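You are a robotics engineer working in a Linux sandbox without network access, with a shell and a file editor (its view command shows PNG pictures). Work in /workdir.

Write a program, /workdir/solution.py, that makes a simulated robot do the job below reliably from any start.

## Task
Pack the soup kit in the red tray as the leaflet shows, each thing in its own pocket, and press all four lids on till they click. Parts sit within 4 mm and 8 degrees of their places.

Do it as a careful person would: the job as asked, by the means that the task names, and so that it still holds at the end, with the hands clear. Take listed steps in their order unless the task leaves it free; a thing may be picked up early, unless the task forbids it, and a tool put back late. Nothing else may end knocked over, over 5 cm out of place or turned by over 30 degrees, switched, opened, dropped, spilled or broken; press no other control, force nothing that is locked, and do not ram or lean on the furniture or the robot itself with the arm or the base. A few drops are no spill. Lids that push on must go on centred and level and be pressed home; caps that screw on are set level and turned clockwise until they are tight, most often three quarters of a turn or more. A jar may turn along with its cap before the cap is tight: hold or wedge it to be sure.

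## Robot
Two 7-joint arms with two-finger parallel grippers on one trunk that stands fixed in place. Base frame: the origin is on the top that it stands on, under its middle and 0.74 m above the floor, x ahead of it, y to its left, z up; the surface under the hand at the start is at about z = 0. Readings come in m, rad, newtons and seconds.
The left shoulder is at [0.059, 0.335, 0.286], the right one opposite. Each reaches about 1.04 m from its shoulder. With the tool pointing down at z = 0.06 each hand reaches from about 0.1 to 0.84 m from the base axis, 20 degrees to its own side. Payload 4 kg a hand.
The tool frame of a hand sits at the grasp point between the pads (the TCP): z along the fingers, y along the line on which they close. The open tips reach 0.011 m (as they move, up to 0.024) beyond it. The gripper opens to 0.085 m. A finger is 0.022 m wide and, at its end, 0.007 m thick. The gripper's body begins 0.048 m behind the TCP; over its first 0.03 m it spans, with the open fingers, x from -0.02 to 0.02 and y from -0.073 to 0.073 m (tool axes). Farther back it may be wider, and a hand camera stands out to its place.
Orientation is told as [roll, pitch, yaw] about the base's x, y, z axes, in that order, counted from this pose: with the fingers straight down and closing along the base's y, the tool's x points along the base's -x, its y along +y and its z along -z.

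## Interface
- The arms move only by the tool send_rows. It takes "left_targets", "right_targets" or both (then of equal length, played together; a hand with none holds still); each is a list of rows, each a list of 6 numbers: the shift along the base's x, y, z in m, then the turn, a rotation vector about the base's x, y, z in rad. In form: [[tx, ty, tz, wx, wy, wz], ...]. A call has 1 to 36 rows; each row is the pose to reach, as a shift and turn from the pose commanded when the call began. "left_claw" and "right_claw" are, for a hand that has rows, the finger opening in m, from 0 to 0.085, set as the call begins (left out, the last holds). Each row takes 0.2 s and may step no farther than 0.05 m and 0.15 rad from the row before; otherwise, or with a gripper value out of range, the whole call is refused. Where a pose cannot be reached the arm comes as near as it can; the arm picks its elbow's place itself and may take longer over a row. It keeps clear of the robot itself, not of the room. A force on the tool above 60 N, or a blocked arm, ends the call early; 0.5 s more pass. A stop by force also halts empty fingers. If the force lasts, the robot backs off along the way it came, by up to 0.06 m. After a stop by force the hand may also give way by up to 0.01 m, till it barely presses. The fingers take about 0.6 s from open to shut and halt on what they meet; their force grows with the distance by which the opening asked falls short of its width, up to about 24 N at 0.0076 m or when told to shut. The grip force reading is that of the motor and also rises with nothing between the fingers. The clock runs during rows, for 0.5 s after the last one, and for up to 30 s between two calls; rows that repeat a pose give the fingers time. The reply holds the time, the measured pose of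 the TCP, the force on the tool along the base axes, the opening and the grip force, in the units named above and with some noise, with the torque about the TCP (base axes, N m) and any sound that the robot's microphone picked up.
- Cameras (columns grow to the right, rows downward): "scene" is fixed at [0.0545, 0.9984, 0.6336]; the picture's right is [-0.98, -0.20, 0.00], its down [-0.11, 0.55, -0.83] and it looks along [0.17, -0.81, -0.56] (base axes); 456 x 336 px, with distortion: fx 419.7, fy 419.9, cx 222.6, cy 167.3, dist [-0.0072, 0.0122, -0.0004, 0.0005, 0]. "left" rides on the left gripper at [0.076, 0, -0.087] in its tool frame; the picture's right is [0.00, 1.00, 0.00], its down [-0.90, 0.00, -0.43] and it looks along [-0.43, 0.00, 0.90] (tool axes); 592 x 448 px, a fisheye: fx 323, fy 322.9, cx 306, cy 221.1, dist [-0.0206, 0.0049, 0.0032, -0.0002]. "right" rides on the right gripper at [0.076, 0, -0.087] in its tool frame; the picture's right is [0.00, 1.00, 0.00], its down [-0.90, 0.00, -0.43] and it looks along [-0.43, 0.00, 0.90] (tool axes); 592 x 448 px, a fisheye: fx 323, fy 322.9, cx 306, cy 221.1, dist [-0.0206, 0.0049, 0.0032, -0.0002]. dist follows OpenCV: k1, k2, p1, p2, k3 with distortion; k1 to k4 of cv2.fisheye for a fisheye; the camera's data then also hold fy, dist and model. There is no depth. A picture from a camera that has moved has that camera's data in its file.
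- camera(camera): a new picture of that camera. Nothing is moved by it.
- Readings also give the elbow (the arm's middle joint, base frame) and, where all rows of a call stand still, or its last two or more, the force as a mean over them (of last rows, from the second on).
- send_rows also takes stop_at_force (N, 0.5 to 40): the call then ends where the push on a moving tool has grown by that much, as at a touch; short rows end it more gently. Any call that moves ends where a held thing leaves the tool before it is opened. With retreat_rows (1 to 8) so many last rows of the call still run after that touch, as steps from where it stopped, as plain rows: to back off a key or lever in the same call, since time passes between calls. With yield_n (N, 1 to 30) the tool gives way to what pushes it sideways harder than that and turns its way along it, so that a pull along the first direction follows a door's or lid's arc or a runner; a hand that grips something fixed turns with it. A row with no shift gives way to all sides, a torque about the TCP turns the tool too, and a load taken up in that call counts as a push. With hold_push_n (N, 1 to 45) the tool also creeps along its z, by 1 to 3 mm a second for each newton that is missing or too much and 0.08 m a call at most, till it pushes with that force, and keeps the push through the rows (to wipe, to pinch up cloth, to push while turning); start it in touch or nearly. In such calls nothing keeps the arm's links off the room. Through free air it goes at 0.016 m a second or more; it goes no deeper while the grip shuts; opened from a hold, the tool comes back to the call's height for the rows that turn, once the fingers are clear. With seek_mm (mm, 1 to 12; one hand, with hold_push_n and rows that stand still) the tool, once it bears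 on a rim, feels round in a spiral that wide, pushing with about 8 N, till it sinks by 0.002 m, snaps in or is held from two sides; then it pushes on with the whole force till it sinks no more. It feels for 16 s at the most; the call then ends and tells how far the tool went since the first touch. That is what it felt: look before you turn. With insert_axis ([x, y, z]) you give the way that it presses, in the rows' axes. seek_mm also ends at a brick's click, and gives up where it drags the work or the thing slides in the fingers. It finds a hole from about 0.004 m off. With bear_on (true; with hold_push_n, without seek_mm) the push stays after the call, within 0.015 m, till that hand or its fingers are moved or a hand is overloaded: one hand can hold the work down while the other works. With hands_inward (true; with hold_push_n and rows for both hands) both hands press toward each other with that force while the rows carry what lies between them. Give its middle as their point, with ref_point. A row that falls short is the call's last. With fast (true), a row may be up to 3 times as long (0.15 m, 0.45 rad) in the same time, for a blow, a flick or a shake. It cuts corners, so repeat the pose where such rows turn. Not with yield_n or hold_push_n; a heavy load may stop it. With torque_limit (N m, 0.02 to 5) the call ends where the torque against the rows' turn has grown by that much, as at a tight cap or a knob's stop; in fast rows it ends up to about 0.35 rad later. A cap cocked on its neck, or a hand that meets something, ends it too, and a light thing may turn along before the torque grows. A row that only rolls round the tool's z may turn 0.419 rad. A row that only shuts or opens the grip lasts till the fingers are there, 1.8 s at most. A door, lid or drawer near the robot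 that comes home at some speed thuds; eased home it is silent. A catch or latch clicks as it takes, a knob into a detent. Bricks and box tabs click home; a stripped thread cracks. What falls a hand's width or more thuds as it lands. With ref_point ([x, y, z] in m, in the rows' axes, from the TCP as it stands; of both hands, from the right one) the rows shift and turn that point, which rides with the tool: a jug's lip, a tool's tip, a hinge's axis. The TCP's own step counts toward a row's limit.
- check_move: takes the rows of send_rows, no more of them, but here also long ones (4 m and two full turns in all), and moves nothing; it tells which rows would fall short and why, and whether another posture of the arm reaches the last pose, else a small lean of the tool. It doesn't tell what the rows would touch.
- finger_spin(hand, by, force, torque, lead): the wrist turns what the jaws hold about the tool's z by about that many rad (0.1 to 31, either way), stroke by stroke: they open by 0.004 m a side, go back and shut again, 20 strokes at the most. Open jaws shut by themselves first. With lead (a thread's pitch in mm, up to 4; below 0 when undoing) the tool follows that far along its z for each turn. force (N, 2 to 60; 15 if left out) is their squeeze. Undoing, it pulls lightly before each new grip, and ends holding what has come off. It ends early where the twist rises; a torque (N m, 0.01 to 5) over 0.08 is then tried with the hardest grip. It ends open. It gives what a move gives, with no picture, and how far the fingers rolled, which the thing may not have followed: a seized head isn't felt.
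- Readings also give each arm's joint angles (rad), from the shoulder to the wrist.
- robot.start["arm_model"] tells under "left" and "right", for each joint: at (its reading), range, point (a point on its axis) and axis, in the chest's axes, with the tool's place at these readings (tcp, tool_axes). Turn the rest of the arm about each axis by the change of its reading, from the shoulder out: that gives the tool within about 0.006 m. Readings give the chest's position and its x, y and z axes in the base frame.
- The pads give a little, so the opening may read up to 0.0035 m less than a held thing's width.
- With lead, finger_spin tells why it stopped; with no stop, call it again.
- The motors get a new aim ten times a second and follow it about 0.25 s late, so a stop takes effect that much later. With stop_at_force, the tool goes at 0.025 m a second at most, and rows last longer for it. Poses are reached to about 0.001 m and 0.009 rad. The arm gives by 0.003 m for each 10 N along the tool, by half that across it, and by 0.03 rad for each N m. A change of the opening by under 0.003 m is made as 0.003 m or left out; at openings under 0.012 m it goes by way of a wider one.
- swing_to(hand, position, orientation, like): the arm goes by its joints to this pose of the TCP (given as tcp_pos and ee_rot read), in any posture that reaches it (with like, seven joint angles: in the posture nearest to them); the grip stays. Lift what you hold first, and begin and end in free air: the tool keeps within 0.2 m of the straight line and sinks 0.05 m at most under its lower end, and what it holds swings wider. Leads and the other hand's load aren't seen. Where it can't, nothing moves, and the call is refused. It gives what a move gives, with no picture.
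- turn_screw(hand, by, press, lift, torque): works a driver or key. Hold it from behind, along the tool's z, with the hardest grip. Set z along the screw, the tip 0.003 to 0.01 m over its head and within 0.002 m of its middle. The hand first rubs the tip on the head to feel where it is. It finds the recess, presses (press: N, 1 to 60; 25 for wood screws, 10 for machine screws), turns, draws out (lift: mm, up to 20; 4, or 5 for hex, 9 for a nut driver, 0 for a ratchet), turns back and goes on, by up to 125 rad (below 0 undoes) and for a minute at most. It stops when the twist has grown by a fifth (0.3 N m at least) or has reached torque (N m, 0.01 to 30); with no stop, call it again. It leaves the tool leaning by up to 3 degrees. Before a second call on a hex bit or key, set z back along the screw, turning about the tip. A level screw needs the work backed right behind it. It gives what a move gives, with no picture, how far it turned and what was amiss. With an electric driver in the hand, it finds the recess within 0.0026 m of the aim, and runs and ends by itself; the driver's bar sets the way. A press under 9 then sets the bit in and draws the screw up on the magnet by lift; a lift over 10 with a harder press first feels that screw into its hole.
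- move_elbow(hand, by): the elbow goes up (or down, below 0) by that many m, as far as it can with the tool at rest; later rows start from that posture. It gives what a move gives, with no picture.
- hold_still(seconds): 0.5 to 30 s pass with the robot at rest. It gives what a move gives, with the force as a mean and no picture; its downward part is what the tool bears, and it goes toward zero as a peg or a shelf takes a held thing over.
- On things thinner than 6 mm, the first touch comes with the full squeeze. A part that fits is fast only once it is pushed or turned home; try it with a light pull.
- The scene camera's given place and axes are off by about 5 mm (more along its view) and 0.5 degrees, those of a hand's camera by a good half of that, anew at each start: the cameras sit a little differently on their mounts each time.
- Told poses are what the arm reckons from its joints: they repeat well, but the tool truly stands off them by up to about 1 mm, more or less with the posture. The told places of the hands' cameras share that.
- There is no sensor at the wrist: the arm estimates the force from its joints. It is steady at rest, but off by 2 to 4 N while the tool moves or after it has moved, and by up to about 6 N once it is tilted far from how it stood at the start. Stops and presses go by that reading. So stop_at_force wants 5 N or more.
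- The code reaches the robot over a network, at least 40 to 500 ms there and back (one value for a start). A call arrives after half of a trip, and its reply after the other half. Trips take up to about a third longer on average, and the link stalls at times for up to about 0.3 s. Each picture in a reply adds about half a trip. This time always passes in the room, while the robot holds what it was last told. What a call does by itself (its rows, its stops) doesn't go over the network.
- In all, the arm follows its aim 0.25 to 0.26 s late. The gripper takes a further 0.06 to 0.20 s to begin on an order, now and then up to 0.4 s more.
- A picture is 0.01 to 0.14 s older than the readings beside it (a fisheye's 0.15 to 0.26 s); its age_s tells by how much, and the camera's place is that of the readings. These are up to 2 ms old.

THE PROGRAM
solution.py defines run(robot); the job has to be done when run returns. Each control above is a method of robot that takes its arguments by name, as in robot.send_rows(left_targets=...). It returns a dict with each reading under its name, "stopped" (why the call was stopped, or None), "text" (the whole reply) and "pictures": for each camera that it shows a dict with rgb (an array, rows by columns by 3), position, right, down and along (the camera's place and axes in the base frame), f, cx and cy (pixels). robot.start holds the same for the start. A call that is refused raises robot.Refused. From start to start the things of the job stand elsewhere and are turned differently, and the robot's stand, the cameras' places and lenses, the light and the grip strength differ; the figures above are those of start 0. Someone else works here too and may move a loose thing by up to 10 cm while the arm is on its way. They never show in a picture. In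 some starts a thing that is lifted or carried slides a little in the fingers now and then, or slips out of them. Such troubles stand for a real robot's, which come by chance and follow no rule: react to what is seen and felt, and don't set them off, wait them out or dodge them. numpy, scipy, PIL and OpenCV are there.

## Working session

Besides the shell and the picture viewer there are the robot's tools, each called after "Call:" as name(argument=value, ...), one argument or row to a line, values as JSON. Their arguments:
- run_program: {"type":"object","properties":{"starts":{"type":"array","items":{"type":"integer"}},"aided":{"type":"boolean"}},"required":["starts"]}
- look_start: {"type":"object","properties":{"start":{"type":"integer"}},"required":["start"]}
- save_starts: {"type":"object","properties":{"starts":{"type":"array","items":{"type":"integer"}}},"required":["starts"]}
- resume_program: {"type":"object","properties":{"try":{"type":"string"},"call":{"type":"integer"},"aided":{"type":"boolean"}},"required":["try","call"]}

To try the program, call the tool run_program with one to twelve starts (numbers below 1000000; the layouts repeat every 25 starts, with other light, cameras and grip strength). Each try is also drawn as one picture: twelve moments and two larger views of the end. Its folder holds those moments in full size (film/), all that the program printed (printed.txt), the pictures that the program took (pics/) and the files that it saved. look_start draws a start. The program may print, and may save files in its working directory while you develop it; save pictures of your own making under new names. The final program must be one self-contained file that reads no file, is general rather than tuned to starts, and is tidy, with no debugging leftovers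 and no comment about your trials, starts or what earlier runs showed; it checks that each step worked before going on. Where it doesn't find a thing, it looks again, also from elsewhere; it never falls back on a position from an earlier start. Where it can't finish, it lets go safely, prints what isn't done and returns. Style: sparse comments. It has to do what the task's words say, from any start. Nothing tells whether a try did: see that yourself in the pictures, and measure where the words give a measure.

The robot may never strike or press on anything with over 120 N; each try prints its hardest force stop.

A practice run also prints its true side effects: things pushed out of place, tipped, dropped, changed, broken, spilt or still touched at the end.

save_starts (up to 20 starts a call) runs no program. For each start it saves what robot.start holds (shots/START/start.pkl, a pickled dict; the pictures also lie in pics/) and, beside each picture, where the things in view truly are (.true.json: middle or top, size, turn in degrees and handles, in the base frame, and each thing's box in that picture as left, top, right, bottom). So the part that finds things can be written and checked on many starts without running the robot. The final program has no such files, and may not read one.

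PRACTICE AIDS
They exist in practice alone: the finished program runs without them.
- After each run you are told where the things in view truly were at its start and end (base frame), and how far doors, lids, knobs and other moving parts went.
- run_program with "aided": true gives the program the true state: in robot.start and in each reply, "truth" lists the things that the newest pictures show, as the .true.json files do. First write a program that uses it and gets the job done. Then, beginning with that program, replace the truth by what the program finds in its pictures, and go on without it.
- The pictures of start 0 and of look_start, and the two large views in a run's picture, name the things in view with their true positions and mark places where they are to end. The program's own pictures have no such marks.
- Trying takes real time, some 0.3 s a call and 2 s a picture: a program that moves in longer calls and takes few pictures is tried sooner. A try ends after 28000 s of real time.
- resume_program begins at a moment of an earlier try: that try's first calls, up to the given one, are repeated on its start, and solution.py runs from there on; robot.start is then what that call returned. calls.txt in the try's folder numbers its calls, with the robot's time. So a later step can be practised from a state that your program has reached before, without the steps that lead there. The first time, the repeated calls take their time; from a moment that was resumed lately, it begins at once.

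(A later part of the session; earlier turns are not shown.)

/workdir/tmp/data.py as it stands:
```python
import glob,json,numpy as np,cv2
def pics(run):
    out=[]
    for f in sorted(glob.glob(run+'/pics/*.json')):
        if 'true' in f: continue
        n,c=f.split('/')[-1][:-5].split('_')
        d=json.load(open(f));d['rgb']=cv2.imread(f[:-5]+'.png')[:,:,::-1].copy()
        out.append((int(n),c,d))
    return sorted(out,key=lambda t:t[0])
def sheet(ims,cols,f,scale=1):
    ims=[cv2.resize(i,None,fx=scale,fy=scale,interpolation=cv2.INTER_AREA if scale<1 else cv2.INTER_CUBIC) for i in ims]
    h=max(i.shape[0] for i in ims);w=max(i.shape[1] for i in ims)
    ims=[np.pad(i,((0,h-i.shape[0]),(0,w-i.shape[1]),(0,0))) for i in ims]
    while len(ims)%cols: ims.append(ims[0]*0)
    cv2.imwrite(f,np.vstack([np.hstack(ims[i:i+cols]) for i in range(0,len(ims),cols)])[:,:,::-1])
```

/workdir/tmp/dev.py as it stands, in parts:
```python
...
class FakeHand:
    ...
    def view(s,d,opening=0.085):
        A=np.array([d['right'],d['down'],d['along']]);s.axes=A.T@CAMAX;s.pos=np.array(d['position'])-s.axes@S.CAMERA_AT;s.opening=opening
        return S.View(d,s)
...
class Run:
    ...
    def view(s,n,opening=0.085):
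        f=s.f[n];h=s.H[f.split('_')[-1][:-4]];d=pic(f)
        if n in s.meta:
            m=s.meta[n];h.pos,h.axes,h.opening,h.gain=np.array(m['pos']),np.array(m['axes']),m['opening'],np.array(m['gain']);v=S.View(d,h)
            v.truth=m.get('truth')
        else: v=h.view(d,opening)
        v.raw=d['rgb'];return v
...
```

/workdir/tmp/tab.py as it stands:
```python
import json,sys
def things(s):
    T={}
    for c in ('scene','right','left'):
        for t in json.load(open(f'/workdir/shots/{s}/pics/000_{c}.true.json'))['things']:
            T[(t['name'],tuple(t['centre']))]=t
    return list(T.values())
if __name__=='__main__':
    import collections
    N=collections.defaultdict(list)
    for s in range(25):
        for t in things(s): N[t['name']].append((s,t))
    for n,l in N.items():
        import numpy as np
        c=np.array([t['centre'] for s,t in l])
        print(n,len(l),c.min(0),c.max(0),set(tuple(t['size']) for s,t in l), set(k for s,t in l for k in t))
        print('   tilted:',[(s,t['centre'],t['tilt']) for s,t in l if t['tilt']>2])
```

```bash
cd /workdir; cat tmp/dbg.py; echo ------; cat tmp/dev.py; echo ------; cat tmp/mk.py tmp/ed.py; ls runs | tail -50; ls tmp
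```

```text
# ---- dev logging
import time as _time, traceback as _tb, pickle as _pk
_L = open("log.txt", "w")
_S = {"t": 0, "n": 0, "truth": {}, "depth": 0}
np.set_printoptions(precision=1, suppress=True, linewidth=200)
def _log(*a):
    print("%4d %6.1f" % (_S["n"], _S["t"]), " " * _S["depth"], *a, file=_L, flush=True)
def _fmt(x):
    if isinstance(x, Thing): return "<%s %s tilt %.0f yaw %.0f s%.2f>" % (x.kind.name, x.pos * 1000, np.degrees(x.tilt), np.degrees(heading(x.axes)), x.score)
    if isinstance(x, Grasp): return "<%s off %s pitch %.0f>" % (x.hand.name, x.offset * 1000, np.degrees(slant(x.axes)))
    if isinstance(x, Hand): return x.name
    if isinstance(x, View): return "view"
    if isinstance(x, np.ndarray) and x.shape == (3, 3): return "ax(yaw %.0f slant %.0f)" % (np.degrees(heading(x @ DOWN_TOOL)), np.degrees(slant(x)))
    if isinstance(x, np.ndarray): return str(x * 1000) if x.size < 8 else "arr"
    if isinstance(x, (list, tuple)): return "[" + ", ".join(map(_fmt, x[:4])) + ("..." if len(x) > 4 else "") + "]"
    if isinstance(x, float): return "%.4f" % x
    return str(x)
def _wrap(owner, name, after=None):
    f = owner[name] if isinstance(owner, dict) else getattr(owner, name)
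    def g(*a, **k):
        args = a if isinstance(owner, dict) else a[1:]
        if not after: _log(name, *map(_fmt, args))
        _S["depth"] += 1; c = _time.process_time()
        try: r = f(*a, **k)
        finally: _S["depth"] -= 1
        if after: _log(name, after(r, *a), "cpu %.1f" % (_time.process_time() - c) if _time.process_time() - c > 2 else "")
        return r
    owner.__setitem__(name, g) if isinstance(owner, dict) else setattr(owner, name, g)
def _state(h): return "at %s %s F %s open %.1f" % (h.pos * 1000, _fmt(h.axes), h.force, h.opening * 1000)
for _n in "survey transfer pick set_aside put_in press_on let_go inspect inspect_all recover use".split():
    _wrap(Packer, _n)
for _n in "plan bring".split():
    _wrap(Packer, _n, lambda r, *a: _fmt(r))
_wrap(Packer, "locate", lambda r, s, t, *a: _fmt(t) + _true(t))
_wrap(Packer, "track_tray", lambda r, s, *a: "%.1f %.1f %.2f" % (s.world.tray[0] * 1000, s.world.tray[1] * 1000, np.degrees(s.world.tray[2])))
_wrap(Hand, "lower", lambda r, s, p, *a: "%s to %s %s" % (r, p * 1000, _state(s)))
_wrap(Hand, "grip", lambda r, s, o: "%.1f -> %s" % (o * 1000, _state(s)))
_wrap(Hand, "settle", lambda r, s, p, *a: "err %s" % ((s.pos - p) * 1000))
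_fit0 = fit
def fit(thing, views, *a, **k):
    r = _fit0(thing, views, *a, **k)
    import sys
    who = sys._getframe(1).f_code.co_name
    if who not in ("judge", "find_mat"): _log("fit in", who, _fmt(r), "moved", (r.pos - thing.pos) * 1000, "colour %.2f" % colour_miss(r, views), _true(r))
    return r
def _true(t):
    T = [(length(np.array(p) - t.pos), n, p) for n, p in _S["truth"].values()]
    if not T: return ""
    d, n, p = min(T)
    return " | true %s %s" % (n, (np.array(p) - t.pos) * 1000) if d < 0.03 else ""
_detect0 = World.detect
def _detect(self, *a):
    r = _detect0(self, *a)
    _log("  found", len(self.loose + r), "of", len(a[2]) + 1, " ".join("%s(%d,%d,%d)%s%.2f" % ("".join(w[:2] for w in t.kind.name.split()), *t.pos * 1000, "t%d " % np.degrees(t.tilt) if t.tilt > .05 else "", t.score) for t in self.loose + r))
    import pickle
    pickle.dump(dict(tray=self.tray, mat=self.mat, cloth=self.cloth, packed=self.packed, leaf=(self.leaflet.pos, self.leaflet.axes), loose=[(t.kind.name, t.pos, t.axes) for t in self.loose + r]), open("world%d.pkl" % _S["n"], "wb"))
    return r
World.detect = _detect
class _Robot:
    def __init__(s, r): s.r = r; s.start = r.start; s.Refused = r.Refused
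    def __getattr__(s, name):
        def call(**k):
            _S["n"] += 1
            try: rep = getattr(s.r, name)(**k)
            except s.Refused as e:
                _log("REFUSED", name, e); raise
            _S["t"] = rep.get("t", _S["t"])
            if rep.get("truth") and name == "camera":
                _S["all"] = [{k: o.get(k) for k in ("name", "centre", "yaw", "tilt")} for o in rep["truth"]]
                _S["truth"] = {i: (o["name"], o.get("centre")) for i, o in enumerate(rep["truth"]) if isinstance(o, dict) and (o.get("centre"))}
            g = _P[0].held if _P else None
            if g and rep.get("truth") and name == "send_rows":
                n_ = g.hand.name; ax = Rotation.from_euler("xyz", rep[n_ + "_ee_rot"]).as_matrix() @ DOWN_TOOL
                c = np.array(rep[n_ + "_tcp_pos"]) + ax @ g.offset
                o = min(rep["truth"], key=lambda o: length(np.array(o["centre"]) - c)); d = (np.array(o["centre"]) - c) @ ax * 1000
                if length(d) < 20 and length(d - _S.get("slide", 0 * d)) > 2: _log("SLIDE", o["name"], d, "tilt", o["tilt"]); _S["slide"] = d
            if not g: _S.pop("slide", None)
            if rep.get("stopped") and "as much as was asked" not in rep["stopped"]: _log("STOPPED", rep["stopped"])
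            if rep.get("heard"): _log("HEARD", rep["heard"])
            extra = [l for l in rep["text"].splitlines() if l.strip() and not l.startswith(("t:", "left_", "right_", "chest")) and "joints allow" not in l]
            if extra and name not in ("camera", "move_elbow"): print(_S["n"], name, extra, file=_X, flush=True)
            return rep
        return call
_X = open("texts.txt", "w")
import json as _json
_V = open("views.jsonl", "w")
_look0 = Hand.look
def _look(h):
    v = _look0(h)
    print(_json.dumps(dict(n=_S["n"], hand=h.name, pos=h.pos.tolist(), axes=h.axes.tolist(), opening=float(h.opening), gain=h.gain.tolist(), mount=h.mount.tolist(), truth=_S.get("all"),
          held=_P[0].held and [_P[0].held.kind.name, _P[0].held.offset.tolist(), _P[0].held.axes.tolist()])), file=_V, flush=True)
    g = _P[0].held
    if g and _S["truth"]:
        c = h.pos + h.axes @ g.offset
        d, n, p = min((length(np.array(p) - c), n, p) for n, p in _S["truth"].values())
        if d < 0.02: _log("held", n, "true offset in tool", (np.array(p) - c) @ h.axes * 1000, "open %.1f" % (h.opening * 1000))
    return v
Hand.look = _look
_P = []
_init0 = Packer.__init__
def _init(s, r): _init0(s, r); _P.append(s)
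Packer.__init__ = _init
_print0 = print
_run0 = run
def run(robot):
    globals()["print"] = lambda *a, **k: _print0(*a, **k) if "file" in k else (_print0(_S["n"], *a), _log("PRINT", *a))
    try: _run0(_Robot(robot))
    except Exception:
        _log(_tb.format_exc()); _print0(_tb.format_exc()[-600:])
    _print0("calls", _S["n"], "t", _S["t"], "cpu %.0f" % _time.process_time())
------
import sys,glob,types,numpy as np,cv2
sys.path.insert(0,'/workdir/tmp')
from data import pics,sheet
from tab import things as truth
def source(): return ''.join(open(f).read()+'\n\n' for f in sorted(glob.glob('/workdir/src/[a-y]_*.py'))).rstrip()+'\n'
S=types.ModuleType('S');sys.modules['S']=S
open('/workdir/tmp/_S.py','w').write(source())
exec(compile(source(),'/workdir/tmp/_S.py','exec'),S.__dict__)
CAMAX=np.array([[0,1,0],[-0.9028,0,-0.43],[-0.43,0,0.9028]])
class FakeHand:
    def __init__(s,n): s.name=n;s.mount=np.zeros(7);s.gain=np.ones(3);s.opening=0.085
    def view(s,d,opening=0.085):
        A=np.array([d['right'],d['down'],d['along']]);s.axes=A.T@CAMAX;s.pos=np.array(d['position'])-s.axes@S.CAMERA_AT;s.opening=opening
        return S.View(d,s)
RUNS={int(r.split('start')[1]):r for r in glob.glob('/workdir/runs/00[78]_start*')}
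def survey(s):
    H={n:FakeHand(n) for n in ('left','right')}
    V=[H[c].view(d) for n,c,d in pics(RUNS[s]) if n]
    t0=S.find_tray(V)
    T=[]
    for n,idx in (('right',(2,3,4,5,6)),('left',(10,11,12,13))):
        T.append(S.fit_tray([V[i] for i in idx],t0,True))
    for v in V: v.mount(v.hand.mount)
    return V,H,t0,T
def u8(a): return np.clip(a,0,255).astype('u1')
def top(a): return np.ascontiguousarray(a[::-1,::-1])
RUNS2={int(r.split('start')[1]):r for r in glob.glob('/workdir/runs/015_start*')}
def views(run):
    H={n:FakeHand(n) for n in ('left','right')}
    return [H[c].view(d) for n,c,d in pics(run) if n],H
KN={'black soup ball':'BLACK_BALL','white fish ball':'WHITE_BALL','small lime':'LIME','braised quail egg':'EGG','fried tofu piece':'TOFU','dumpling':'DUMPLING','white seasoning pot':'WHITE_POT','yellow seasoning pot':'YELLOW_POT','blue seasoning pot':'BLUE_POT','pot lid':'POT_LID'}
KN={k:getattr(S,v) for k,v in KN.items()}
np.set_printoptions(precision=2,suppress=True,linewidth=200)
def survey2(s):
    V,H=views(RUNS2[s]);t0=S.find_tray(V[:7])
    T=[S.fit_tray([V[i] for i in idx],t0,True) for idx in (range(7,15),range(15,23))]
    for v in V: v.mount(v.hand.mount)
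    return V,H,t0,T
def anysurvey(s): return survey2(s) if s in RUNS2 else survey(s)
def draw(im,proj,th,col=(255,255,0),eye=None):
    p,t,w=S.outline(th.kind,th.pos[None],th.axes[None],th.pos+S.UP*5 if eye is None else eye)
    for u in proj(p[0][w[0]>0]): cv2.circle(im,tuple(np.round(u).astype(int)),0,col,-1)
def topview(V,things,f=2,G=None):
    G=G or S.Grid((0.02,-0.42),(0.65,0.68),0.002/f)
    rgb,seen=G.mosaic(V,0.02);im=top(u8(rgb))
    pr=lambda p:(np.array(im.shape[:2])-1-(p[...,:2]-G.lo)/G.step)[...,::-1]
    for t in things:
        draw(im,pr,t);cv2.putText(im,'%s %.2f %d'%(''.join(w[:2] for w in t.kind.name.split()),t.score,np.degrees(t.tilt)),tuple((pr(t.pos)+[-30,-25]).astype(int)),0,.4,(0,0,255))
    return im
import json,os,pickle
def shots(run):
    """call number -> picture file"""
    f=sorted((p for p in glob.glob(run+'/pics/*.png') if not os.path.basename(p).startswith('000')),key=lambda p:int(os.path.basename(p).split('_')[0]))
    calls=[int(l.split()[0]) for l in open(run+'/calls.txt') if l.split()[-1]=='camera']
    return dict(zip(calls[-len(f):],f))
def pic(f):
    d=json.load(open(f[:-4]+'.json'));d['rgb']=cv2.imread(f)[:,:,::-1].copy();return d
class Run:
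    def __init__(s,run):
        s.run=run if '/' in str(run) else glob.glob('/workdir/runs/%03d_*'%int(run))[0]
        s.f=shots(s.run);s.H={n:FakeHand(n) for n in ('left','right')};s.meta={}
        if os.path.exists(s.run+'/views.jsonl'):
            s.meta={m['n']:m for m in map(json.loads,open(s.run+'/views.jsonl'))}
            s.f=dict(zip(s.meta,list(s.f.values())[-len(s.meta):]))
            for m in s.meta.values(): s.H[m['hand']].mount=np.array(m['mount'])
        else:
            c=list(s.f);V=[s.view(n) for n in c[:27]];t0=S.find_tray(V[:7])
            for a in (V[7:15],V[15:23]): s.tray=S.fit_tray(a,t0,True)
    def view(s,n,opening=0.085):
        f=s.f[n];h=s.H[f.split('_')[-1][:-4]];d=pic(f)
        if n in s.meta:
            m=s.meta[n];h.pos,h.axes,h.opening,h.gain=np.array(m['pos']),np.array(m['axes']),m['opening'],np.array(m['gain']);v=S.View(d,h)
            v.truth=m.get('truth')
        else: v=h.view(d,opening)
        v.raw=d['rgb'];return v
def crop(v,pos,r=50,z=4,things=()):
    c=np.round(v.project(np.array(pos))).astype(int)
    im=np.pad(v.raw,((200,200),(200,200),(0,0)))[c[1]+200-r:c[1]+200+r,c[0]+200-r:c[0]+200+r]
    im=np.ascontiguousarray(cv2.resize(im,None,fx=z,fy=z,interpolation=cv2.INTER_CUBIC))
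    for t in things: draw(im,lambda p:(v.project(p)-c+r+0.5)*z-0.5,t,eye=v.pos)
    return im
------
# python3 tmp/mk.py [extra.py]  -> solution.py
import sys,glob
s=''.join(open(f).read()+'\n\n' for f in sorted(glob.glob('/workdir/src/[a-y]_*.py'))).rstrip()+'\n'
for f in sys.argv[1:]: s+='\n\n'+open(f).read()
open('/workdir/solution.py','w').write(s)
def sub(f,a,b,n=1):
    f='/workdir/'+f
    s=open(f).read(); assert s.count(a)>=1,(f,a); open(f,'w').write(s.replace(a,b) if n==0 else s.replace(a,b,n))
A,B,C,D,E,F=('src/%s.py'%n for n in 'a_base b_hand c_things d_world e_plan f_job'.split());G='tmp/dbg.py'
013_start0
014_start0
015_start27
015_start33
015_start38
015_start44
015_start47
015_start49
016_start0
017_start0
018_start0
019_start0
020_start0
021_start0
022_start0
023_start0
024_start0
025_start0
026_start0
027_start1
028_start1
028_start2
028_start6
028_start7
029_start1
029_start10
029_start2
029_start21
029_start3
029_start6
029_start7
029_start9
030_start32
030_start6
030_start7
031_start1
031_start32
031_start6
031_start7
031_start9
032_start9
033_start6
033_start9
034_start6
034_start9
035_start6
035_start9
036_start1
036_start6
036_start9
_S.py
a.py
b.py
ba.py
cam.py
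data.py
dbg.py
det.log
det.py
dev.py
e1.py
e2.py
e3.py
e4.py
e5.py
ed.py
g1.py
g2.py
g3.py
g4.py
g5.py
g6.py
last.py
lib0.py
lib1.py
m0.png
m1.png
m2.png
m3.png
mk.py
mkworlds.py
mont.py
mont2.py
plan.py
src_v0
tab.py
tr.py
v.png
w1.log
w2.log
world0.pkl
world10.pkl
world17.pkl
world18.pkl
world2.pkl
world21.pkl
world22.pkl
world27.pkl
world33.pkl
world38.pkl
world44.pkl
world47.pkl
world49.pkl
world5.pkl
world8.pkl
world9.pkl
x3.npy
```

```bash
cd /workdir; cat tmp/g6.py; ls runs/029_start21 | head; grep -nE "PRINT|STOPPED|HEARD|SLIDE|held|fit in|found" runs/029_start21/log.txt | head -100
```

```text
def run(robot):
    hand = Hand(robot, "left")
    L = open("log.txt", "w")
    hand.swing(np.array([0.33, 0.40, 0.30]), tool_axes(-PI / 2))
    def still(n, claw=None, dz=0, **k):
        if claw is not None: k["left_claw"] = float(claw)
        rows = np.zeros((n, 6)); rows[:, 2] = dz * np.arange(1, n + 1) / n
        return hand.read(robot.send_rows(left_targets=rows.tolist(), **k))
    f = lambda q: "%.1f/%.0f%s" % (q["left_opening"] * 1000, q["left_finger_force"], "!" + q["stopped"][15] if q["stopped"] else "")
    for n, j, d in (("dumpling", 0, 0.0022), ("fried tofu piece", 0, 0.0022), ("fried tofu piece", 1, 0.0036)):
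        hand.move(np.r_[hand.pos[:2], 0.10]); still(4, 0.042)
        for _ in range(2):
            o = [t for t in robot.camera(camera="scene")["truth"] if t["name"] == n][j]
            c = np.array(o["centre"])
            ax = tool_axes(wrap(np.radians(o["yaw"]) + PI / 2, PI / 2) - PI / 2)
            hand.move(np.r_[c[:2], 0.10], ax)
        pos = c + UP * (0.022 if "tofu" in n else 0.019)
        hand.move(pos + UP * 0.01, ax); hand.settle(pos, ax)
        out = []
        for rep in range(50):
            still(2, 0.036); r0 = still(4, 0.0305); r = still(6, hand.opening - d)
            out.append("%s>%s" % (f(r0), f(r)))
        print("==", n, d, "flags", sum("!" in o for o in out), file=L)
        print(" ".join(out).replace("/0>", ">"), file=L, flush=True)
        still(5, 0.042)
    hand.move(np.r_[hand.pos[:2], 0.10])
calls.txt
film
film.png
log.txt
pics
printed.txt
solution.py
texts.txt
views.jsonl
world355.pkl
5:  84  162.7     found 19 of 19 trli(419,-82,31)0.59 eg(437,486,21)0.83 li(312,553,13)0.80 blba(138,475,13)0.77 blba(155,311,13)0.73 to(390,331,22)0.72 blba(258,309,23)0.71 du(491,328,24)0.69 blpo(145,396,13)0.62 yepo(178,-77,18)t20 0.62 whpo(168,249,13)0.54 to(502,534,16)t24 0.53 du(543,463,14)t89 0.47 whba(310,479,23)0.84 whba(312,407,23)0.84 whba(152,182,13)0.69 poli(229,30,14)0.73 poli(179,-172,11)t18 0.61 poli(119,32,4)0.49
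15: 109  231.4    fit in pick <white pot [168.5 248.7  13. ] tilt 0 yaw 0 s0.48> moved [-0.3 -0.7  0. ] colour 0.12  | true white seasoning pot [-0.5  0.3  0. ]
20: 116  246.1    held white seasoning pot true offset in tool [-1.4 -0.3 -0.1] open 40.5
21: 116  246.1    fit in check_hold <white pot [353.2 155.8  93.7] tilt 0 yaw -135 s0.63> moved [0.  0.  0.8] colour 0.23  | true white seasoning pot [-1.2 -0.8 -0.7]
32: 128  265.7     fit in check_pocket <white pot [430.2 245.4  26. ] tilt 0 yaw 90 s0.88> moved [-0.3 -0.5  0. ] colour 0.03  | true white seasoning pot [-0.2 -0.4 -0. ]
33: 128  265.7     fit in check_pocket <white pot [430.7 246.2  26.2] tilt 5 yaw 90 s0.90> moved [0.4 0.8 0.2] colour 0.03  | true white seasoning pot [-0.7 -1.2 -0.2]
43: 150  295.9    fit in pick <yellow pot [178.3 -77.2  18.1] tilt 21 yaw -0 s0.90> moved [-0.4 -0.   0. ] colour 0.18  | true yellow seasoning pot [ 0.7 -0.8 -0.1]
62: 168  328.8    fit in pick <yellow pot [289.8  -8.9  23. ] tilt 0 yaw 0 s0.88> moved [-0.2  0.2  0. ] colour 0.32  | true yellow seasoning pot [ 0.2 -0.1  0. ]
67: 174  342.5    held yellow seasoning pot true offset in tool [ 0.  -0.2 -0.2] open 40.5
68: 174  342.5    fit in check_hold <yellow pot [472.9 218.2  92.8] tilt 0 yaw 30 s0.78> moved [ 0.  0. -0.] colour 0.33  | true yellow seasoning pot [ 0.1 -0.2  0.2]
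79: 186  360.3     fit in check_pocket <yellow pot [429.8 188.8  26. ] tilt 0 yaw 90 s0.87> moved [-0.3  0.6  0. ] colour 0.36  | true yellow seasoning pot [0.2 0.2 0. ]
80: 186  360.3     fit in check_pocket <yellow pot [430.1 189.   26.5] tilt 4 yaw 90 s0.89> moved [0.3 0.1 0.5] colour 0.36  | true yellow seasoning pot [-0.1  0.  -0.5]
90: 195  379.8    fit in pick <blue pot [145.6 397.1  13. ] tilt 0 yaw 0 s0.70> moved [-0.6  0.1  0. ] colour 0.14  | true blue seasoning pot [ 0.4 -0.1  0. ]
109: 218  419.7    fit in pick <blue pot [241.2 240.4  23. ] tilt 0 yaw 0 s0.73> moved [ 0. -0.  0.] colour 0.04  | true blue seasoning pot [-0.2 -0.4  0. ]
114: 224  432.0    held blue seasoning pot true offset in tool [-0.5  0.5  0.1] open 40.5
115: 224  432.0    fit in check_hold <blue pot [340.2 112.7  92.1] tilt 0 yaw -150 s0.72> moved [ 0.  0. -0.] colour 0.17  | true blue seasoning pot [-0.2 -0.7 -0.1]
126: 235  452.2     fit in check_pocket <blue pot [430.8 130.8  26. ] tilt 0 yaw 90 s0.87> moved [0.3 0.3 0. ] colour 0.17  | true blue seasoning pot [-0.8 -0.8 -0. ]
127: 235  452.2     fit in check_pocket <blue pot [430.4 130.5  26.2] tilt 2 yaw 90 s0.88> moved [-0.4 -0.3  0.2] colour 0.18  | true blue seasoning pot [-0.4 -0.5 -0.2]
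137: 248  466.5    fit in pick <pot lid [229.2  31.2  14.5] tilt 0 yaw 0 s0.74> moved [0.9 0.1 0. ] colour 0.00 
142: 255  482.0    held pot lid true offset in tool [-1.6 -0.4  0.2] open 45.1
143: 255  482.0    fit in check_hold <pot lid [378.4 193.8 101.9] tilt 0 yaw -135 s0.69> moved [0.  0.  1.6] colour 0.00  | true pot lid [-1.4 -0.8 -1.9]
144: 255  482.0    fit in aim <white pot [430.2 245.9  26. ] tilt 0 yaw 90 s0.90> moved [-0.2 -0.5  0. ] colour 0.03  | true white seasoning pot [-0.2 -0.9 -0. ]
150: 265  496.3    SLIDE pot lid [-2.1 -0.1 -0.3] tilt 0
151: 267  499.2    HEARD snap
163: 279  519.0    fit in pick <pot lid [119.7  33.1   4.5] tilt 0 yaw 0 s0.44> moved [0.6 0.6 0. ] colour 0.00  | true pot lid [-0.7 -1.1  0.5]
168: 286  536.3    fit in check_hold <pot lid [484.5 134.5 105.3] tilt 0 yaw -45 s-0.15> moved [0.  0.  5.7] colour 0.00 
169: 286  536.3  PRINT Trouble: the pot lid is not where it was in the fingers
181: 355  673.0     found 15 of 15 trli(419,-82,31)0.59 eg(437,486,21)0.83 li(312,553,13)0.80 blba(138,475,13)0.77 blba(155,311,13)0.74 blba(258,309,23)0.71 to(390,331,22)0.71 du(490,328,24)0.63 to(502,534,16)t24 0.52 du(543,464,14)t89 0.47 whba(310,479,23)0.85 whba(312,407,23)0.84 whba(152,182,13)0.69 poli(270,80,14)0.68 poli(181,-172,13)t17 0.62
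191: 366  718.0    fit in pick <pot lid [270.7  78.3  14.5] tilt 0 yaw 0 s0.51> moved [-0.3 -0.5  0. ] colour 0.00  | true pot lid [ 0.3 -0.3  0.5]
196: 374  736.1    held pot lid true offset in tool [ 0.7 -0.6  0.3] open 45.5
197: 374  736.1    fit in check_hold <pot lid [484.9 134.   96.6] tilt 0 yaw -45 s0.46> moved [ 0.   0.  -3.7] colour 0.00  | true pot lid [-0.9  0.   3.4]
198: 374  736.1    fit in aim <yellow pot [430.1 189.3  26. ] tilt 0 yaw 90 s0.91> moved [-0.4  0.6  0. ] colour 0.24  | true yellow seasoning pot [-0.1 -0.3  0. ]
218: 421  800.3  PRINT Trouble: the pot lid does not go on
230: 493  939.1     found 15 of 15 trli(419,-82,31)0.58 eg(437,486,21)0.83 li(312,553,13)0.80 blba(138,475,13)0.76 blba(155,311,13)0.73 blba(258,309,23)0.72 to(390,331,22)0.70 du(490,328,24)0.63 to(502,534,16)t25 0.53 du(543,464,14)t89 0.48 whba(312,407,23)0.84 whba(310,479,23)0.83 whba(152,182,13)0.69 poli(239,100,14)0.69 poli(180,-172,12)t18 0.63
240: 507  986.8    fit in pick <pot lid [239.7 101.3  14.5] tilt 0 yaw 0 s0.73> moved [-0.7  0.7  0. ] colour 0.00  | true pot lid [-0.7 -0.3  0.5]
245: 514 1000.8    held pot lid true offset in tool [-1.4 -0.4 -0.1] open 44.4
246: 514 1000.8    fit in check_hold <pot lid [377.3 135.7 100.4] tilt 0 yaw -135 s0.73> moved [0.  0.  0.5] colour 0.00  | true pot lid [-1.3 -0.7 -0.4]
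247: 514 1000.8    fit in aim <yellow pot [429.8 189.6  26. ] tilt 0 yaw 90 s0.89> moved [-1.1  0.3  0. ] colour 0.12  | true yellow seasoning pot [-0.8 -0.6 -0. ]
267: 567 1072.2  PRINT Trouble: the pot lid does not go on
279: 637 1207.9     found 15 of 15 trli(419,-82,31)0.61 eg(437,486,21)0.83 li(312,553,13)0.81 blba(138,475,13)0.77 blba(155,311,13)0.73 blba(258,309,23)0.71 to(390,332,22)0.70 du(490,328,24)0.65 to(502,534,16)t22 0.55 du(543,464,14)t89 0.49 whba(312,407,23)0.84 whba(310,479,23)0.84 whba(152,182,13)0.69 poli(239,100,14)0.68 poli(180,-172,12)t17 0.64
289: 649 1253.8    fit in pick <pot lid [239.7 100.1  14.5] tilt 0 yaw 0 s0.73> moved [1.  0.3 0. ] colour 0.00  | true pot lid [-0.7 -0.1  0.5]
294: 655 1267.2    held pot lid true offset in tool [ 0.9  0.1 -0.4] open 45.1
295: 655 1267.2    fit in check_hold <pot lid [377.5 243.7  99.9] tilt 0 yaw 135 s0.70> moved [ 0.   0.  -0.7] colour 0.00  | true pot lid [ 0.5 -0.7  1.1]
296: 655 1267.2    fit in aim <yellow pot [430.1 190.3  26. ] tilt 0 yaw 90 s0.91> moved [-1.2  0.2  0. ] colour 0.17  | true yellow seasoning pot [-0.1 -0.3 -0. ]
316: 704 1334.7  PRINT Trouble: the pot lid does not go on
325: 714 1358.5  PRINT Not done: pot lid, pot lid, white ball, white ball, white ball, black ball, black ball, black ball, tofu, tofu, dumpling, dumpling, lime, egg, tray lid
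```

```bash
cd /workdir; sed -n 128,270p runs/029_start21/log.txt | cut -c1-200
```

```text
 235  452.2  transfer 3
 235  452.2   plan [<right off [ 3.   0.  19.4] pitch 0>, [[231.7  28.5  33.9], ax(yaw -45 slant 0)], True] 
 235  452.2   use right
 236  454.8   grip 58.0 -> at [435.  125.4  94.2] ax(yaw -45 slant 0) F [ 0.1 -0.3 -0.1] open 58.1 
 240  458.5   locate <pot lid [228.4  31.2  14.5] tilt 0 yaw 0 s0.66> 
 240  458.5   plan [<right off [ 3.   0.  19.4] pitch 0>, [[230.5  29.   33.9], ax(yaw -45 slant 0)], True] 
 240  458.5   pick <pot lid [228.4  31.2  14.5] tilt 0 yaw 0 s0.66> <right off [ 3.   0.  19.4] pitch 0> [230.5  29.   33.9] ax(yaw -45 slant 0)
 241  460.5    grip 58.0 -> at [283.4 -23.1  97.9] ax(yaw -45 slant 0) F [1.  0.6 0.3] open 58.1 
 246  465.7    settle err [0.4 0.1 0.2] 
 248  466.5    fit in pick <pot lid [229.2  31.2  14.5] tilt 0 yaw 0 s0.74> moved [0.9 0.1 0. ] colour 0.00 
 250  473.1    lower True to [230.5  29.   33.9] at [230.3  29.7  33.8] ax(yaw -45 slant 0) F [ 0.6  0.  -0.2] open 58.1 
 250  473.1    settle err [-0.2  0.7 -0.1] 
 251  475.1    grip 0.0 -> at [230.3  29.7  33.8] ax(yaw -45 slant 0) F [ 0.6 -0.1 -0.1] open 45.1 
 252  477.3   press_on 3
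 255  482.0    held pot lid true offset in tool [-1.6 -0.4  0.2] open 45.1
 255  482.0    fit in check_hold <pot lid [378.4 193.8 101.9] tilt 0 yaw -135 s0.69> moved [0.  0.  1.6] colour 0.00  | true pot lid [-1.4 -0.8 -1.9]
 255  482.0    fit in aim <white pot [430.2 245.9  26. ] tilt 0 yaw 90 s0.90> moved [-0.2 -0.5  0. ] colour 0.03  | true white seasoning pot [-0.2 -0.9 -0. ]
 257  484.9     settle err [ 0.3 -0.3 -0.3] 
 257  484.9    bring [[428.5 244.2  56.3], ax(yaw -135 slant 0)] 
 258  487.7    lower True to [428.5 244.2  66.3] at [429.  244.3  66.9] ax(yaw -135 slant 0) F [ 1.2 -0.7  0.2] open 45.1 
 262  491.5    settle err [0.3 0.  0.6] 
 263  493.8    lower True to [428.5 244.2  59.3] at [428.1 244.2  58.7] ax(yaw -135 slant 0) F [ 0.5 -1.   0.2] open 45.1 
 265  496.3    SLIDE pot lid [-2.1 -0.1 -0.3] tilt 0
 267  499.2    HEARD snap
 267  499.2    let_go
 268  502.1     grip 50.0 -> at [429.3 245.5  56.1] ax(yaw -135 slant 1) F [ 0.1 -0.4 -0.7] open 49.9 
 269  504.1  transfer 4
 269  504.1   plan [<right off [ 0.   0.  19.4] pitch 0>, [[119.8  32.7  23.9], ax(yaw -120 slant 0)], True] 
 269  504.1   use right
 270  506.6   grip 58.0 -> at [427.7 242.7  68.8] ax(yaw -135 slant 0) F [ 1.3 -0.6 -0.5] open 58.3 
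 274  511.5   locate <pot lid [119.1  32.5   4.5] tilt 0 yaw 0 s0.44> | true pot lid [-0.1 -0.5  0.5] 
 274  511.5   plan [<right off [ 0.   0.  19.4] pitch 0>, [[119.1  32.5  23.9], ax(yaw -120 slant 0)], True] 
 274  511.5   pick <pot lid [119.1  32.5   4.5] tilt 0 yaw 0 s0.44> <right off [ 0.   0.  19.4] pitch 0> [119.1  32.5  23.9] ax(yaw -120 slant 0)
 275  513.9    grip 58.0 -> at [140.  -40.2  88.3] ax(yaw -75 slant 0) F [ 1.2  0.9 -0.4] open 58.3 
 277  518.2    settle err [-0.3 -0.   0.8] 
 279  519.0    fit in pick <pot lid [119.7  33.1   4.5] tilt 0 yaw 0 s0.44> moved [0.6 0.6 0. ] colour 0.00  | true pot lid [-0.7 -1.1  0.5]
 281  526.6    lower True to [119.1  32.5  23.9] at [118.5  32.9  24.3] ax(yaw -120 slant 1) F [0.2 0.4 1.1] open 58.3 
 281  526.6    settle err [-0.6  0.4  0.4] 
 282  528.4    grip 0.0 -> at [118.5  33.   24.3] ax(yaw -120 slant 1) F [0.2 0.4 1.1] open 45.1 
 283  530.8   press_on 4
 286  536.3    fit in check_hold <pot lid [484.5 134.5 105.3] tilt 0 yaw -45 s-0.15> moved [0.  0.  5.7] colour 0.00 
 286  536.3  PRINT Trouble: the pot lid is not where it was in the fingers
 286  536.3  recover
 286  536.3   set_aside <pot lid [119.1  32.5   4.5] tilt 0 yaw 0 s0.44>
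 287  539.9     settle err [0.2 0.3 0.4] 
 287  539.9    bring [[239.8 100.2  34.3], ax(yaw -45 slant 0)] 
 289  546.8    lower True to [239.8 100.2  34.3] at [239.9 100.2  34.1] ax(yaw -45 slant 0) F [-0.1  0.   0.8] open 45.1 
 289  546.8    let_go
 290  548.8     grip 50.0 -> at [239.8 100.2  34.1] ax(yaw -45 slant 0) F [-0.2  0.   0.9] open 50.4 
 292  553.3   grip 55.4 -> at [240.  100.7  83.8] ax(yaw -45 slant 0) F [ 0.  -1.4 -2.5] open 55.7 
 293  554.9  survey [-12.1  17.6   0. ]
 296  562.4   grip 85.0 -> at [330.5 540.1 299.8] ax(yaw -89 slant 6) F [ 1.6 -1.1  0.4] open 85.1 
 297  564.4   grip 85.0 -> at [ 399.6 -400.3  299.9] ax(yaw -180 slant 0) F [ 0.2  1.6 -1.4] open 85.1 
 355  673.0     found 15 of 15 trli(419,-82,31)0.59 eg(437,486,21)0.83 li(312,553,13)0.80 blba(138,475,13)0.77 blba(155,311,13)0.74 blba(258,309,23)0.71 to(390,331,22)0.71 du(490,328,24)0.63 to(502,53
 355  673.0  transfer 4
 355  673.0   plan [<right off [ 0.   0.  19.4] pitch 0>, [[270.6  80.   33.9], ax(yaw 180 slant 0)], True] 
 355  673.0   use right
 358  707.9   grip 58.0 -> at [ 400.  -400.2  300.1] ax(yaw -180 slant 0) F [ 2.1  1.2 -0.6] open 58.3 
 362  714.0   locate <pot lid [270.9  78.8  14.5] tilt 0 yaw 0 s0.75> | true pot lid [ 0.1 -0.8  0.5] 
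 362  714.0   plan [<right off [ 0.   0.  19.4] pitch 0>, [[270.9  78.8  33.9], ax(yaw 180 slant 0)], True] 
 362  714.0   pick <pot lid [270.9  78.8  14.5] tilt 0 yaw 0 s0.75> <right off [ 0.   0.  19.4] pitch 0> [270.9  78.8  33.9] ax(yaw 180 slant 0)
 363  715.9    grip 58.0 -> at [194.9  80.4  97.4] ax(yaw 180 slant 0) F [ 1.3 -0.8 -0.1] open 58.3 
 364  717.2    settle err [ 0.4 -0.2  0.2] 
 366  718.0    fit in pick <pot lid [270.7  78.3  14.5] tilt 0 yaw 0 s0.51> moved [-0.3 -0.5  0. ] colour 0.00  | true pot lid [ 0.3 -0.3  0.5]
 368  724.6    lower True to [270.9  78.8  33.9] at [271.4  79.3  34.2] ax(yaw -180 slant 0) F [ 1.  -0.5  1.1] open 58.3 
 368  724.6    settle err [0.5 0.5 0.3] 
 369  726.4    grip 0.0 -> at [271.4  79.3  34.3] ax(yaw -180 slant 0) F [ 1.1 -0.5  1.2] open 45.5 
 370  728.5   press_on 4
 374  736.1    held pot lid true offset in tool [ 0.7 -0.6  0.3] open 45.5
 374  736.1    fit in check_hold <pot lid [484.9 134.   96.6] tilt 0 yaw -45 s0.46> moved [ 0.   0.  -3.7] colour 0.00  | true pot lid [-0.9  0.   3.4]
 374  736.1    fit in aim <yellow pot [430.1 189.3  26. ] tilt 0 yaw 90 s0.91> moved [-0.4  0.6  0. ] colour 0.24  | true yellow seasoning pot [-0.1 -0.3  0. ]
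 376  739.0     settle err [-0.2 -0.2  0.1] 
 376  739.0    bring [[429.8 189.6  56.8], ax(yaw -45 slant 0)] 
 377  741.8    lower True to [429.8 189.6  66.8] at [430.2 188.8  66.7] ax(yaw -45 slant 0) F [ 1.2  0.6 -0.4] open 45.5 
 381  745.6    settle err [-0.3 -0.2  0. ] 
 382  748.0    lower False to [429.8 189.6  59.8] at [431.  190.9  63. ] ax(yaw -45 slant 0) F [-0.1 -0.1  4. ] open 45.5 
 385  750.8    settle err [-0.   0.1  0. ] 
 386  753.8    lower False to [428.8 190.6  59.8] at [429.3 191.2  63. ] ax(yaw -45 slant 0) F [ 0.2 -0.5  4.2] open 45.5 
 388  755.7    settle err [ 0.2 -0.1  0.5] 
 389  758.6    lower False to [430.8 188.6  59.8] at [431.6 188.8  62.9] ax(yaw -45 slant 0) F [-0.9 -0.7  4.7] open 45.5 
 394  763.4    settle err [ 0.  -0.   0.8] 
 396  768.1    lower False to [430.2 190.9  59.8] at [430.  191.4  63.1] ax(yaw -45 slant 0) F [-0.8  0.3  5.9] open 45.5 
 403  775.0    settle err [ 0.3 -0.  -0.3] 
 404  778.0    lower False to [429.4 188.2  59.8] at [429.6 189.1  63.1] ax(yaw -45 slant 0) F [ 0.1 -0.5  5.3] open 45.5 
 407  780.9    settle err [ 0.2 -0.   0. ] 
 408  783.8    lower False to [431.1 189.9  59.8] at [430.9 190.2  62.9] ax(yaw -45 slant 0) F [ 0.7 -0.1  4.4] open 45.5 
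 412  787.6    settle err [-0.  -0.1  0.2] 
 413  790.6    lower False to [428.4 189.2  59.8] at [429.  189.7  63.1] ax(yaw -45 slant 0) F [ 1.4 -0.8  4.6] open 45.5 
 420  797.3    settle err [ 0.2 -0.4  0.2] 
 421  800.3    lower False to [429.8 189.6  59.8] at [430.2 190.   62.8] ax(yaw -45 slant 0) F [ 1.4 -1.5  4.8] open 45.5 
 421  800.3  PRINT Trouble: the pot lid does not go on
 421  800.3  recover
 421  800.3   set_aside <pot lid [270.9  78.8  14.5] tilt 0 yaw 0 s0.75>
 425  806.6     settle err [ 0.3 -0.2 -0.3] 
 425  806.6    bring [[239.7 100.3  34.3], ax(yaw -45 slant 0)] 
 427  813.3    lower True to [239.7 100.3  34.3] at [239.7 100.6  34.7] ax(yaw -45 slant 0) F [1.  1.1 1.3] open 45.1 
 427  813.3    let_go
 428  815.2     grip 50.0 -> at [239.7 100.6  34.8] ax(yaw -45 slant 0) F [1.  1.1 1.3] open 49.9 
 430  819.7   grip 54.9 -> at [239.6 100.8  83.7] ax(yaw -45 slant 0) F [ 0.8  0.2 -0.8] open 55.2 
 431  821.3  survey [  4.6 -28.5   0. ]
 434  828.9   grip 85.0 -> at [329.8 540.  299.9] ax(yaw -90 slant 6) F [ 2.1 -0.7 -0.2] open 85.1 
 435  830.8   grip 85.0 -> at [ 400.  -399.7  299.5] ax(yaw 180 slant 0) F [0.5 0.  0.9] open 85.1 
 493  939.1     found 15 of 15 trli(419,-82,31)0.58 eg(437,486,21)0.83 li(312,553,13)0.80 blba(138,475,13)0.76 blba(155,311,13)0.73 blba(258,309,23)0.72 to(390,331,22)0.70 du(490,328,24)0.63 to(502,53
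 493  939.1  transfer 4
 493  939.1   plan [<right off [ 0.   0.  19.4] pitch 0>, [[239.4 100.8  33.9], ax(yaw -150 slant 0)], True] 
 493  939.1   use right
 496  974.1   grip 58.0 -> at [ 400.2 -400.1  300.2] ax(yaw -180 slant 0) F [ 2.8  0.2 -0.6] open 58.1 
 500  980.0   locate <pot lid [240.4 100.6  14.5] tilt 0 yaw 0 s0.72> | true pot lid [-1.4  0.4  0.5] 
 500  980.0   plan [<right off [ 0.   0.  19.4] pitch 0>, [[240.4 100.6  33.9], ax(yaw -150 slant 0)], True] 
 500  980.0   pick <pot lid [240.4 100.6  14.5] tilt 0 yaw 0 s0.72> <right off [ 0.   0.  19.4] pitch 0> [240.4 100.6  33.9] ax(yaw -150 slant 0)
 501  981.9    grip 58.0 -> at [173.3  62.9  97.2] ax(yaw -150 slant 0) F [ 3.  -0.3 -1. ] open 58.1 
 505  986.1    settle err [ 0.2  0.4 -0.1] 
 507  986.8    fit in pick <pot lid [239.7 101.3  14.5] tilt 0 yaw 0 s0.73> moved [-0.7  0.7  0. ] colour 0.00  | true pot lid [-0.7 -0.3  0.5]
 508  992.5    lower True to [240.4 100.6  33.9] at [239.9 100.1  34. ] ax(yaw -150 slant 0) F [0.4 0.6 0.8] open 58.1 
 508  992.5    settle err [-0.5 -0.5  0.1] 
 509  994.3    grip 0.0 -> at [239.9 100.2  34.1] ax(yaw -150 slant 0) F [0.3 0.6 0.8] open 44.4 
 510  996.4   press_on 4
 514 1000.8    held pot lid true offset in tool [-1.4 -0.4 -0.1] open 44.4
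 514 1000.8    fit in check_hold <pot lid [377.3 135.7 100.4] tilt 0 yaw -135 s0.73> moved [0.  0.  0.5] colour 0.00  | true pot lid [-1.3 -0.7 -0.4]
 514 1000.8    fit in aim <yellow pot [429.8 189.6  26. ] tilt 0 yaw 90 s0.89> moved [-1.1  0.3  0. ] colour 0.12  | true yellow seasoning pot [-0.8 -0.6 -0. ]
 517 1004.6     settle err [ 0.1 -0.1 -0.4] 
 517 1004.6    bring [[429.3 189.3  56.6], ax(yaw -150 slant 0)] 
 518 1007.4    lower True to [429.3 189.3  66.6] at [429.7 189.3  66.7] ax(yaw -150 slant 0) F [1.1 0.  0.7] open 44.4 
 525 1014.0    settle err [-0.4  0.5 -0. ] 
 526 1016.4    lower False to [429.3 189.3  59.6] at [429.1 189.7  62.9] ax(yaw -150 slant 0) F [0.3 0.7 4.3] open 44.4 
 533 1023.1    settle err [ 0.2  0.2 -0.1] 
 535 1027.7    lower False to [430.5 190.   59.6] at [430.9 191.   62.8] ax(yaw -150 slant 0) F [ 0.2 -0.2  5.5] open 44.4 
 542 1034.3    settle err [0.3 0.  0.2] 
 544 1038.8    lower False to [428.  188.6  59.6] at [428.6 188.8  62.7] ax(yaw -150 slant 0) F [1.  0.  5.3] open 44.4 
 546 1040.7    settle err [-0.2 -0.1 -0.1] 
 548 1045.2    lower False to [430.5 188.6  59.6] at [431.3 189.   62.9] ax(yaw -150 slant 0) F [1.5 0.5 5. ] open 44.4 
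 550 1047.1    settle err [-0.1  0.   0.2] 
 552 1051.6    lower False to [428.  190.   59.6] at [428.5 190.7  62.7] ax(yaw -150 slant 0) F [ 1.2 -0.2  5. ] open 44.4 
 554 1053.5    settle err [ 0.1 -0.1  0. ] 
 556 1057.9    lower False to [429.3 187.9  59.6] at [429.8 188.4  62.9] ax(yaw -150 slant 0) F [ 0.7 -0.3  5.7] open 44.4 
 558 1059.8    settle err [-0.2 -0.1  0.5] 
 559 1062.8    lower False to [429.3 190.7  59.6] at [429.1 191.1  62.8] ax(yaw -150 slant 0) F [ 1.5 -0.5  5. ] open 44.4 
 566 1069.4    settle err [ 0.1  0.  -0.5] 
 567 1072.2    lower False to [429.3 189.3  59.6] at [429.8 189.7  62.9] ax(yaw -150 slant 0) F [ 0.1 -0.3  4.4] open 44.4 
 567 1072.2  PRINT Trouble: the pot lid does not go on
 567 1072.2  recover
 567 1072.2   set_aside <pot lid [240.4 100.6  14.5] tilt 0 yaw 0 s0.72>
 569 1076.3     settle err [-0.2  0.3  0.4] 
```

```bash
cd /workdir/tmp; cat > a.py <<'EOF'
from dev import *
R=Run('/workdir/runs/029_start21')
ims=[]
for n in (255,286,374,514,655):
    v=R.view(n); m=R.meta[n]
    ims.append(np.ascontiguousarray(v.raw))
    print(n,[(t['name'],np.round(np.array(t['centre'])*1000,1),t['tilt']) for t in m['truth'] if 'pot' in t['name']])
ims.append(ims[0]*0)
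im=np.vstack([np.hstack(ims[:3]),np.hstack(ims[3:])])
cv2.imwrite('v.png',im[:,:,::-1])
EOF
python3 a.py
```

```text
255 [('white seasoning pot', array([430., 245.,  26.]), 0), ('yellow seasoning pot', array([430., 189.,  26.]), 0), ('blue seasoning pot', array([430., 130.,  26.]), 0), ('pot lid', array([377., 193., 100.]), 0)]
286 [('white seasoning pot', array([430., 246.,  26.]), 0), ('yellow seasoning pot', array([430., 189.,  26.]), 0), ('blue seasoning pot', array([431., 131.,  26.]), 0), ('pot lid', array([487., 129., 144.]), 10)]
374 [('white seasoning pot', array([430., 246.,  26.]), 0), ('yellow seasoning pot', array([430., 189.,  26.]), 0), ('blue seasoning pot', array([431., 131.,  26.]), 0), ('pot lid', array([484., 134., 100.]), 180)]
514 [('white seasoning pot', array([431., 247.,  26.]), 0), ('yellow seasoning pot', array([429., 189.,  26.]), 0), ('blue seasoning pot', array([431., 131.,  26.]), 0), ('pot lid', array([376., 135., 100.]), 180)]
655 [('white seasoning pot', array([431., 248.,  26.]), 0), ('yellow seasoning pot', array([430., 190.,  26.]), 0), ('blue seasoning pot', array([432., 132.,  26.]), 0), ('pot lid', array([378., 243., 101.]), 179)]
```

View /workdir/tmp/v.png

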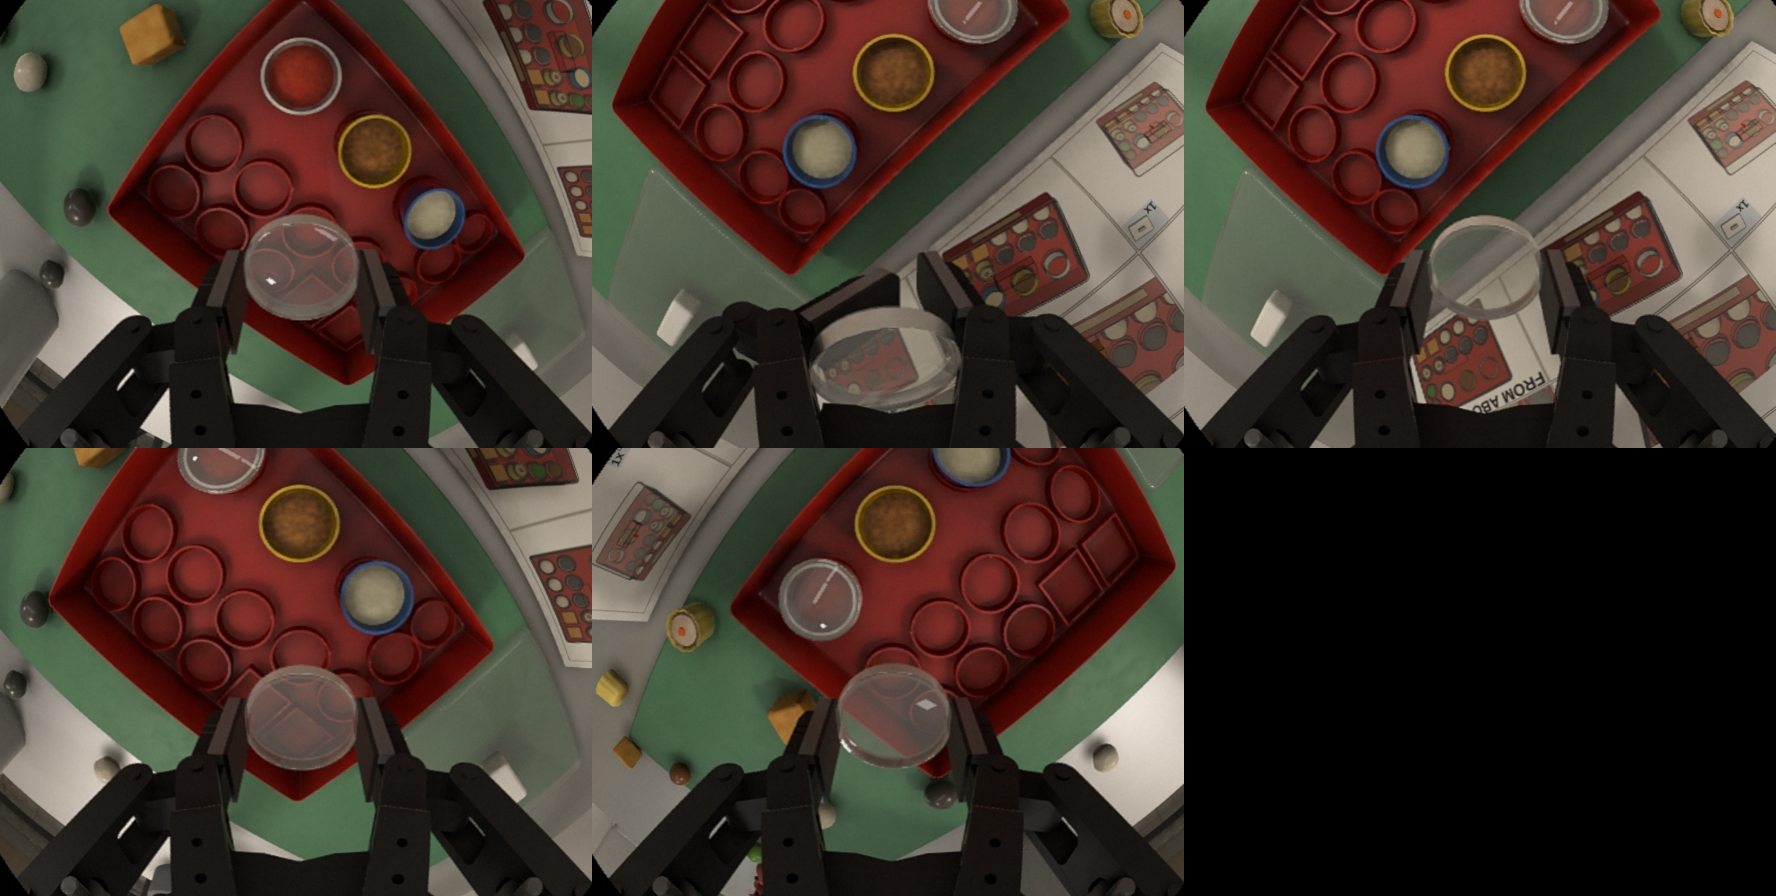

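```bash
cd /workdir; sed -n 278,292p runs/029_start21/calls.txt; grep -E "^28[0-9]|^29[0-2]" runs/029_start21/texts.txt | cut -c1-300
```

```text
278 519.0 s send_rows
279 519.0 s camera
280 524.7 s send_rows
281 526.6 s send_rows
282 528.4 s send_rows
283 530.8 s send_rows
284 535.6 s send_rows
285 536.3 s send_rows
286 536.4 s camera
287 539.9 s send_rows
288 545.5 s send_rows
289 546.8 s send_rows
290 548.8 s send_rows
291 551.5 s send_rows
292 553.3 s send_rows
```

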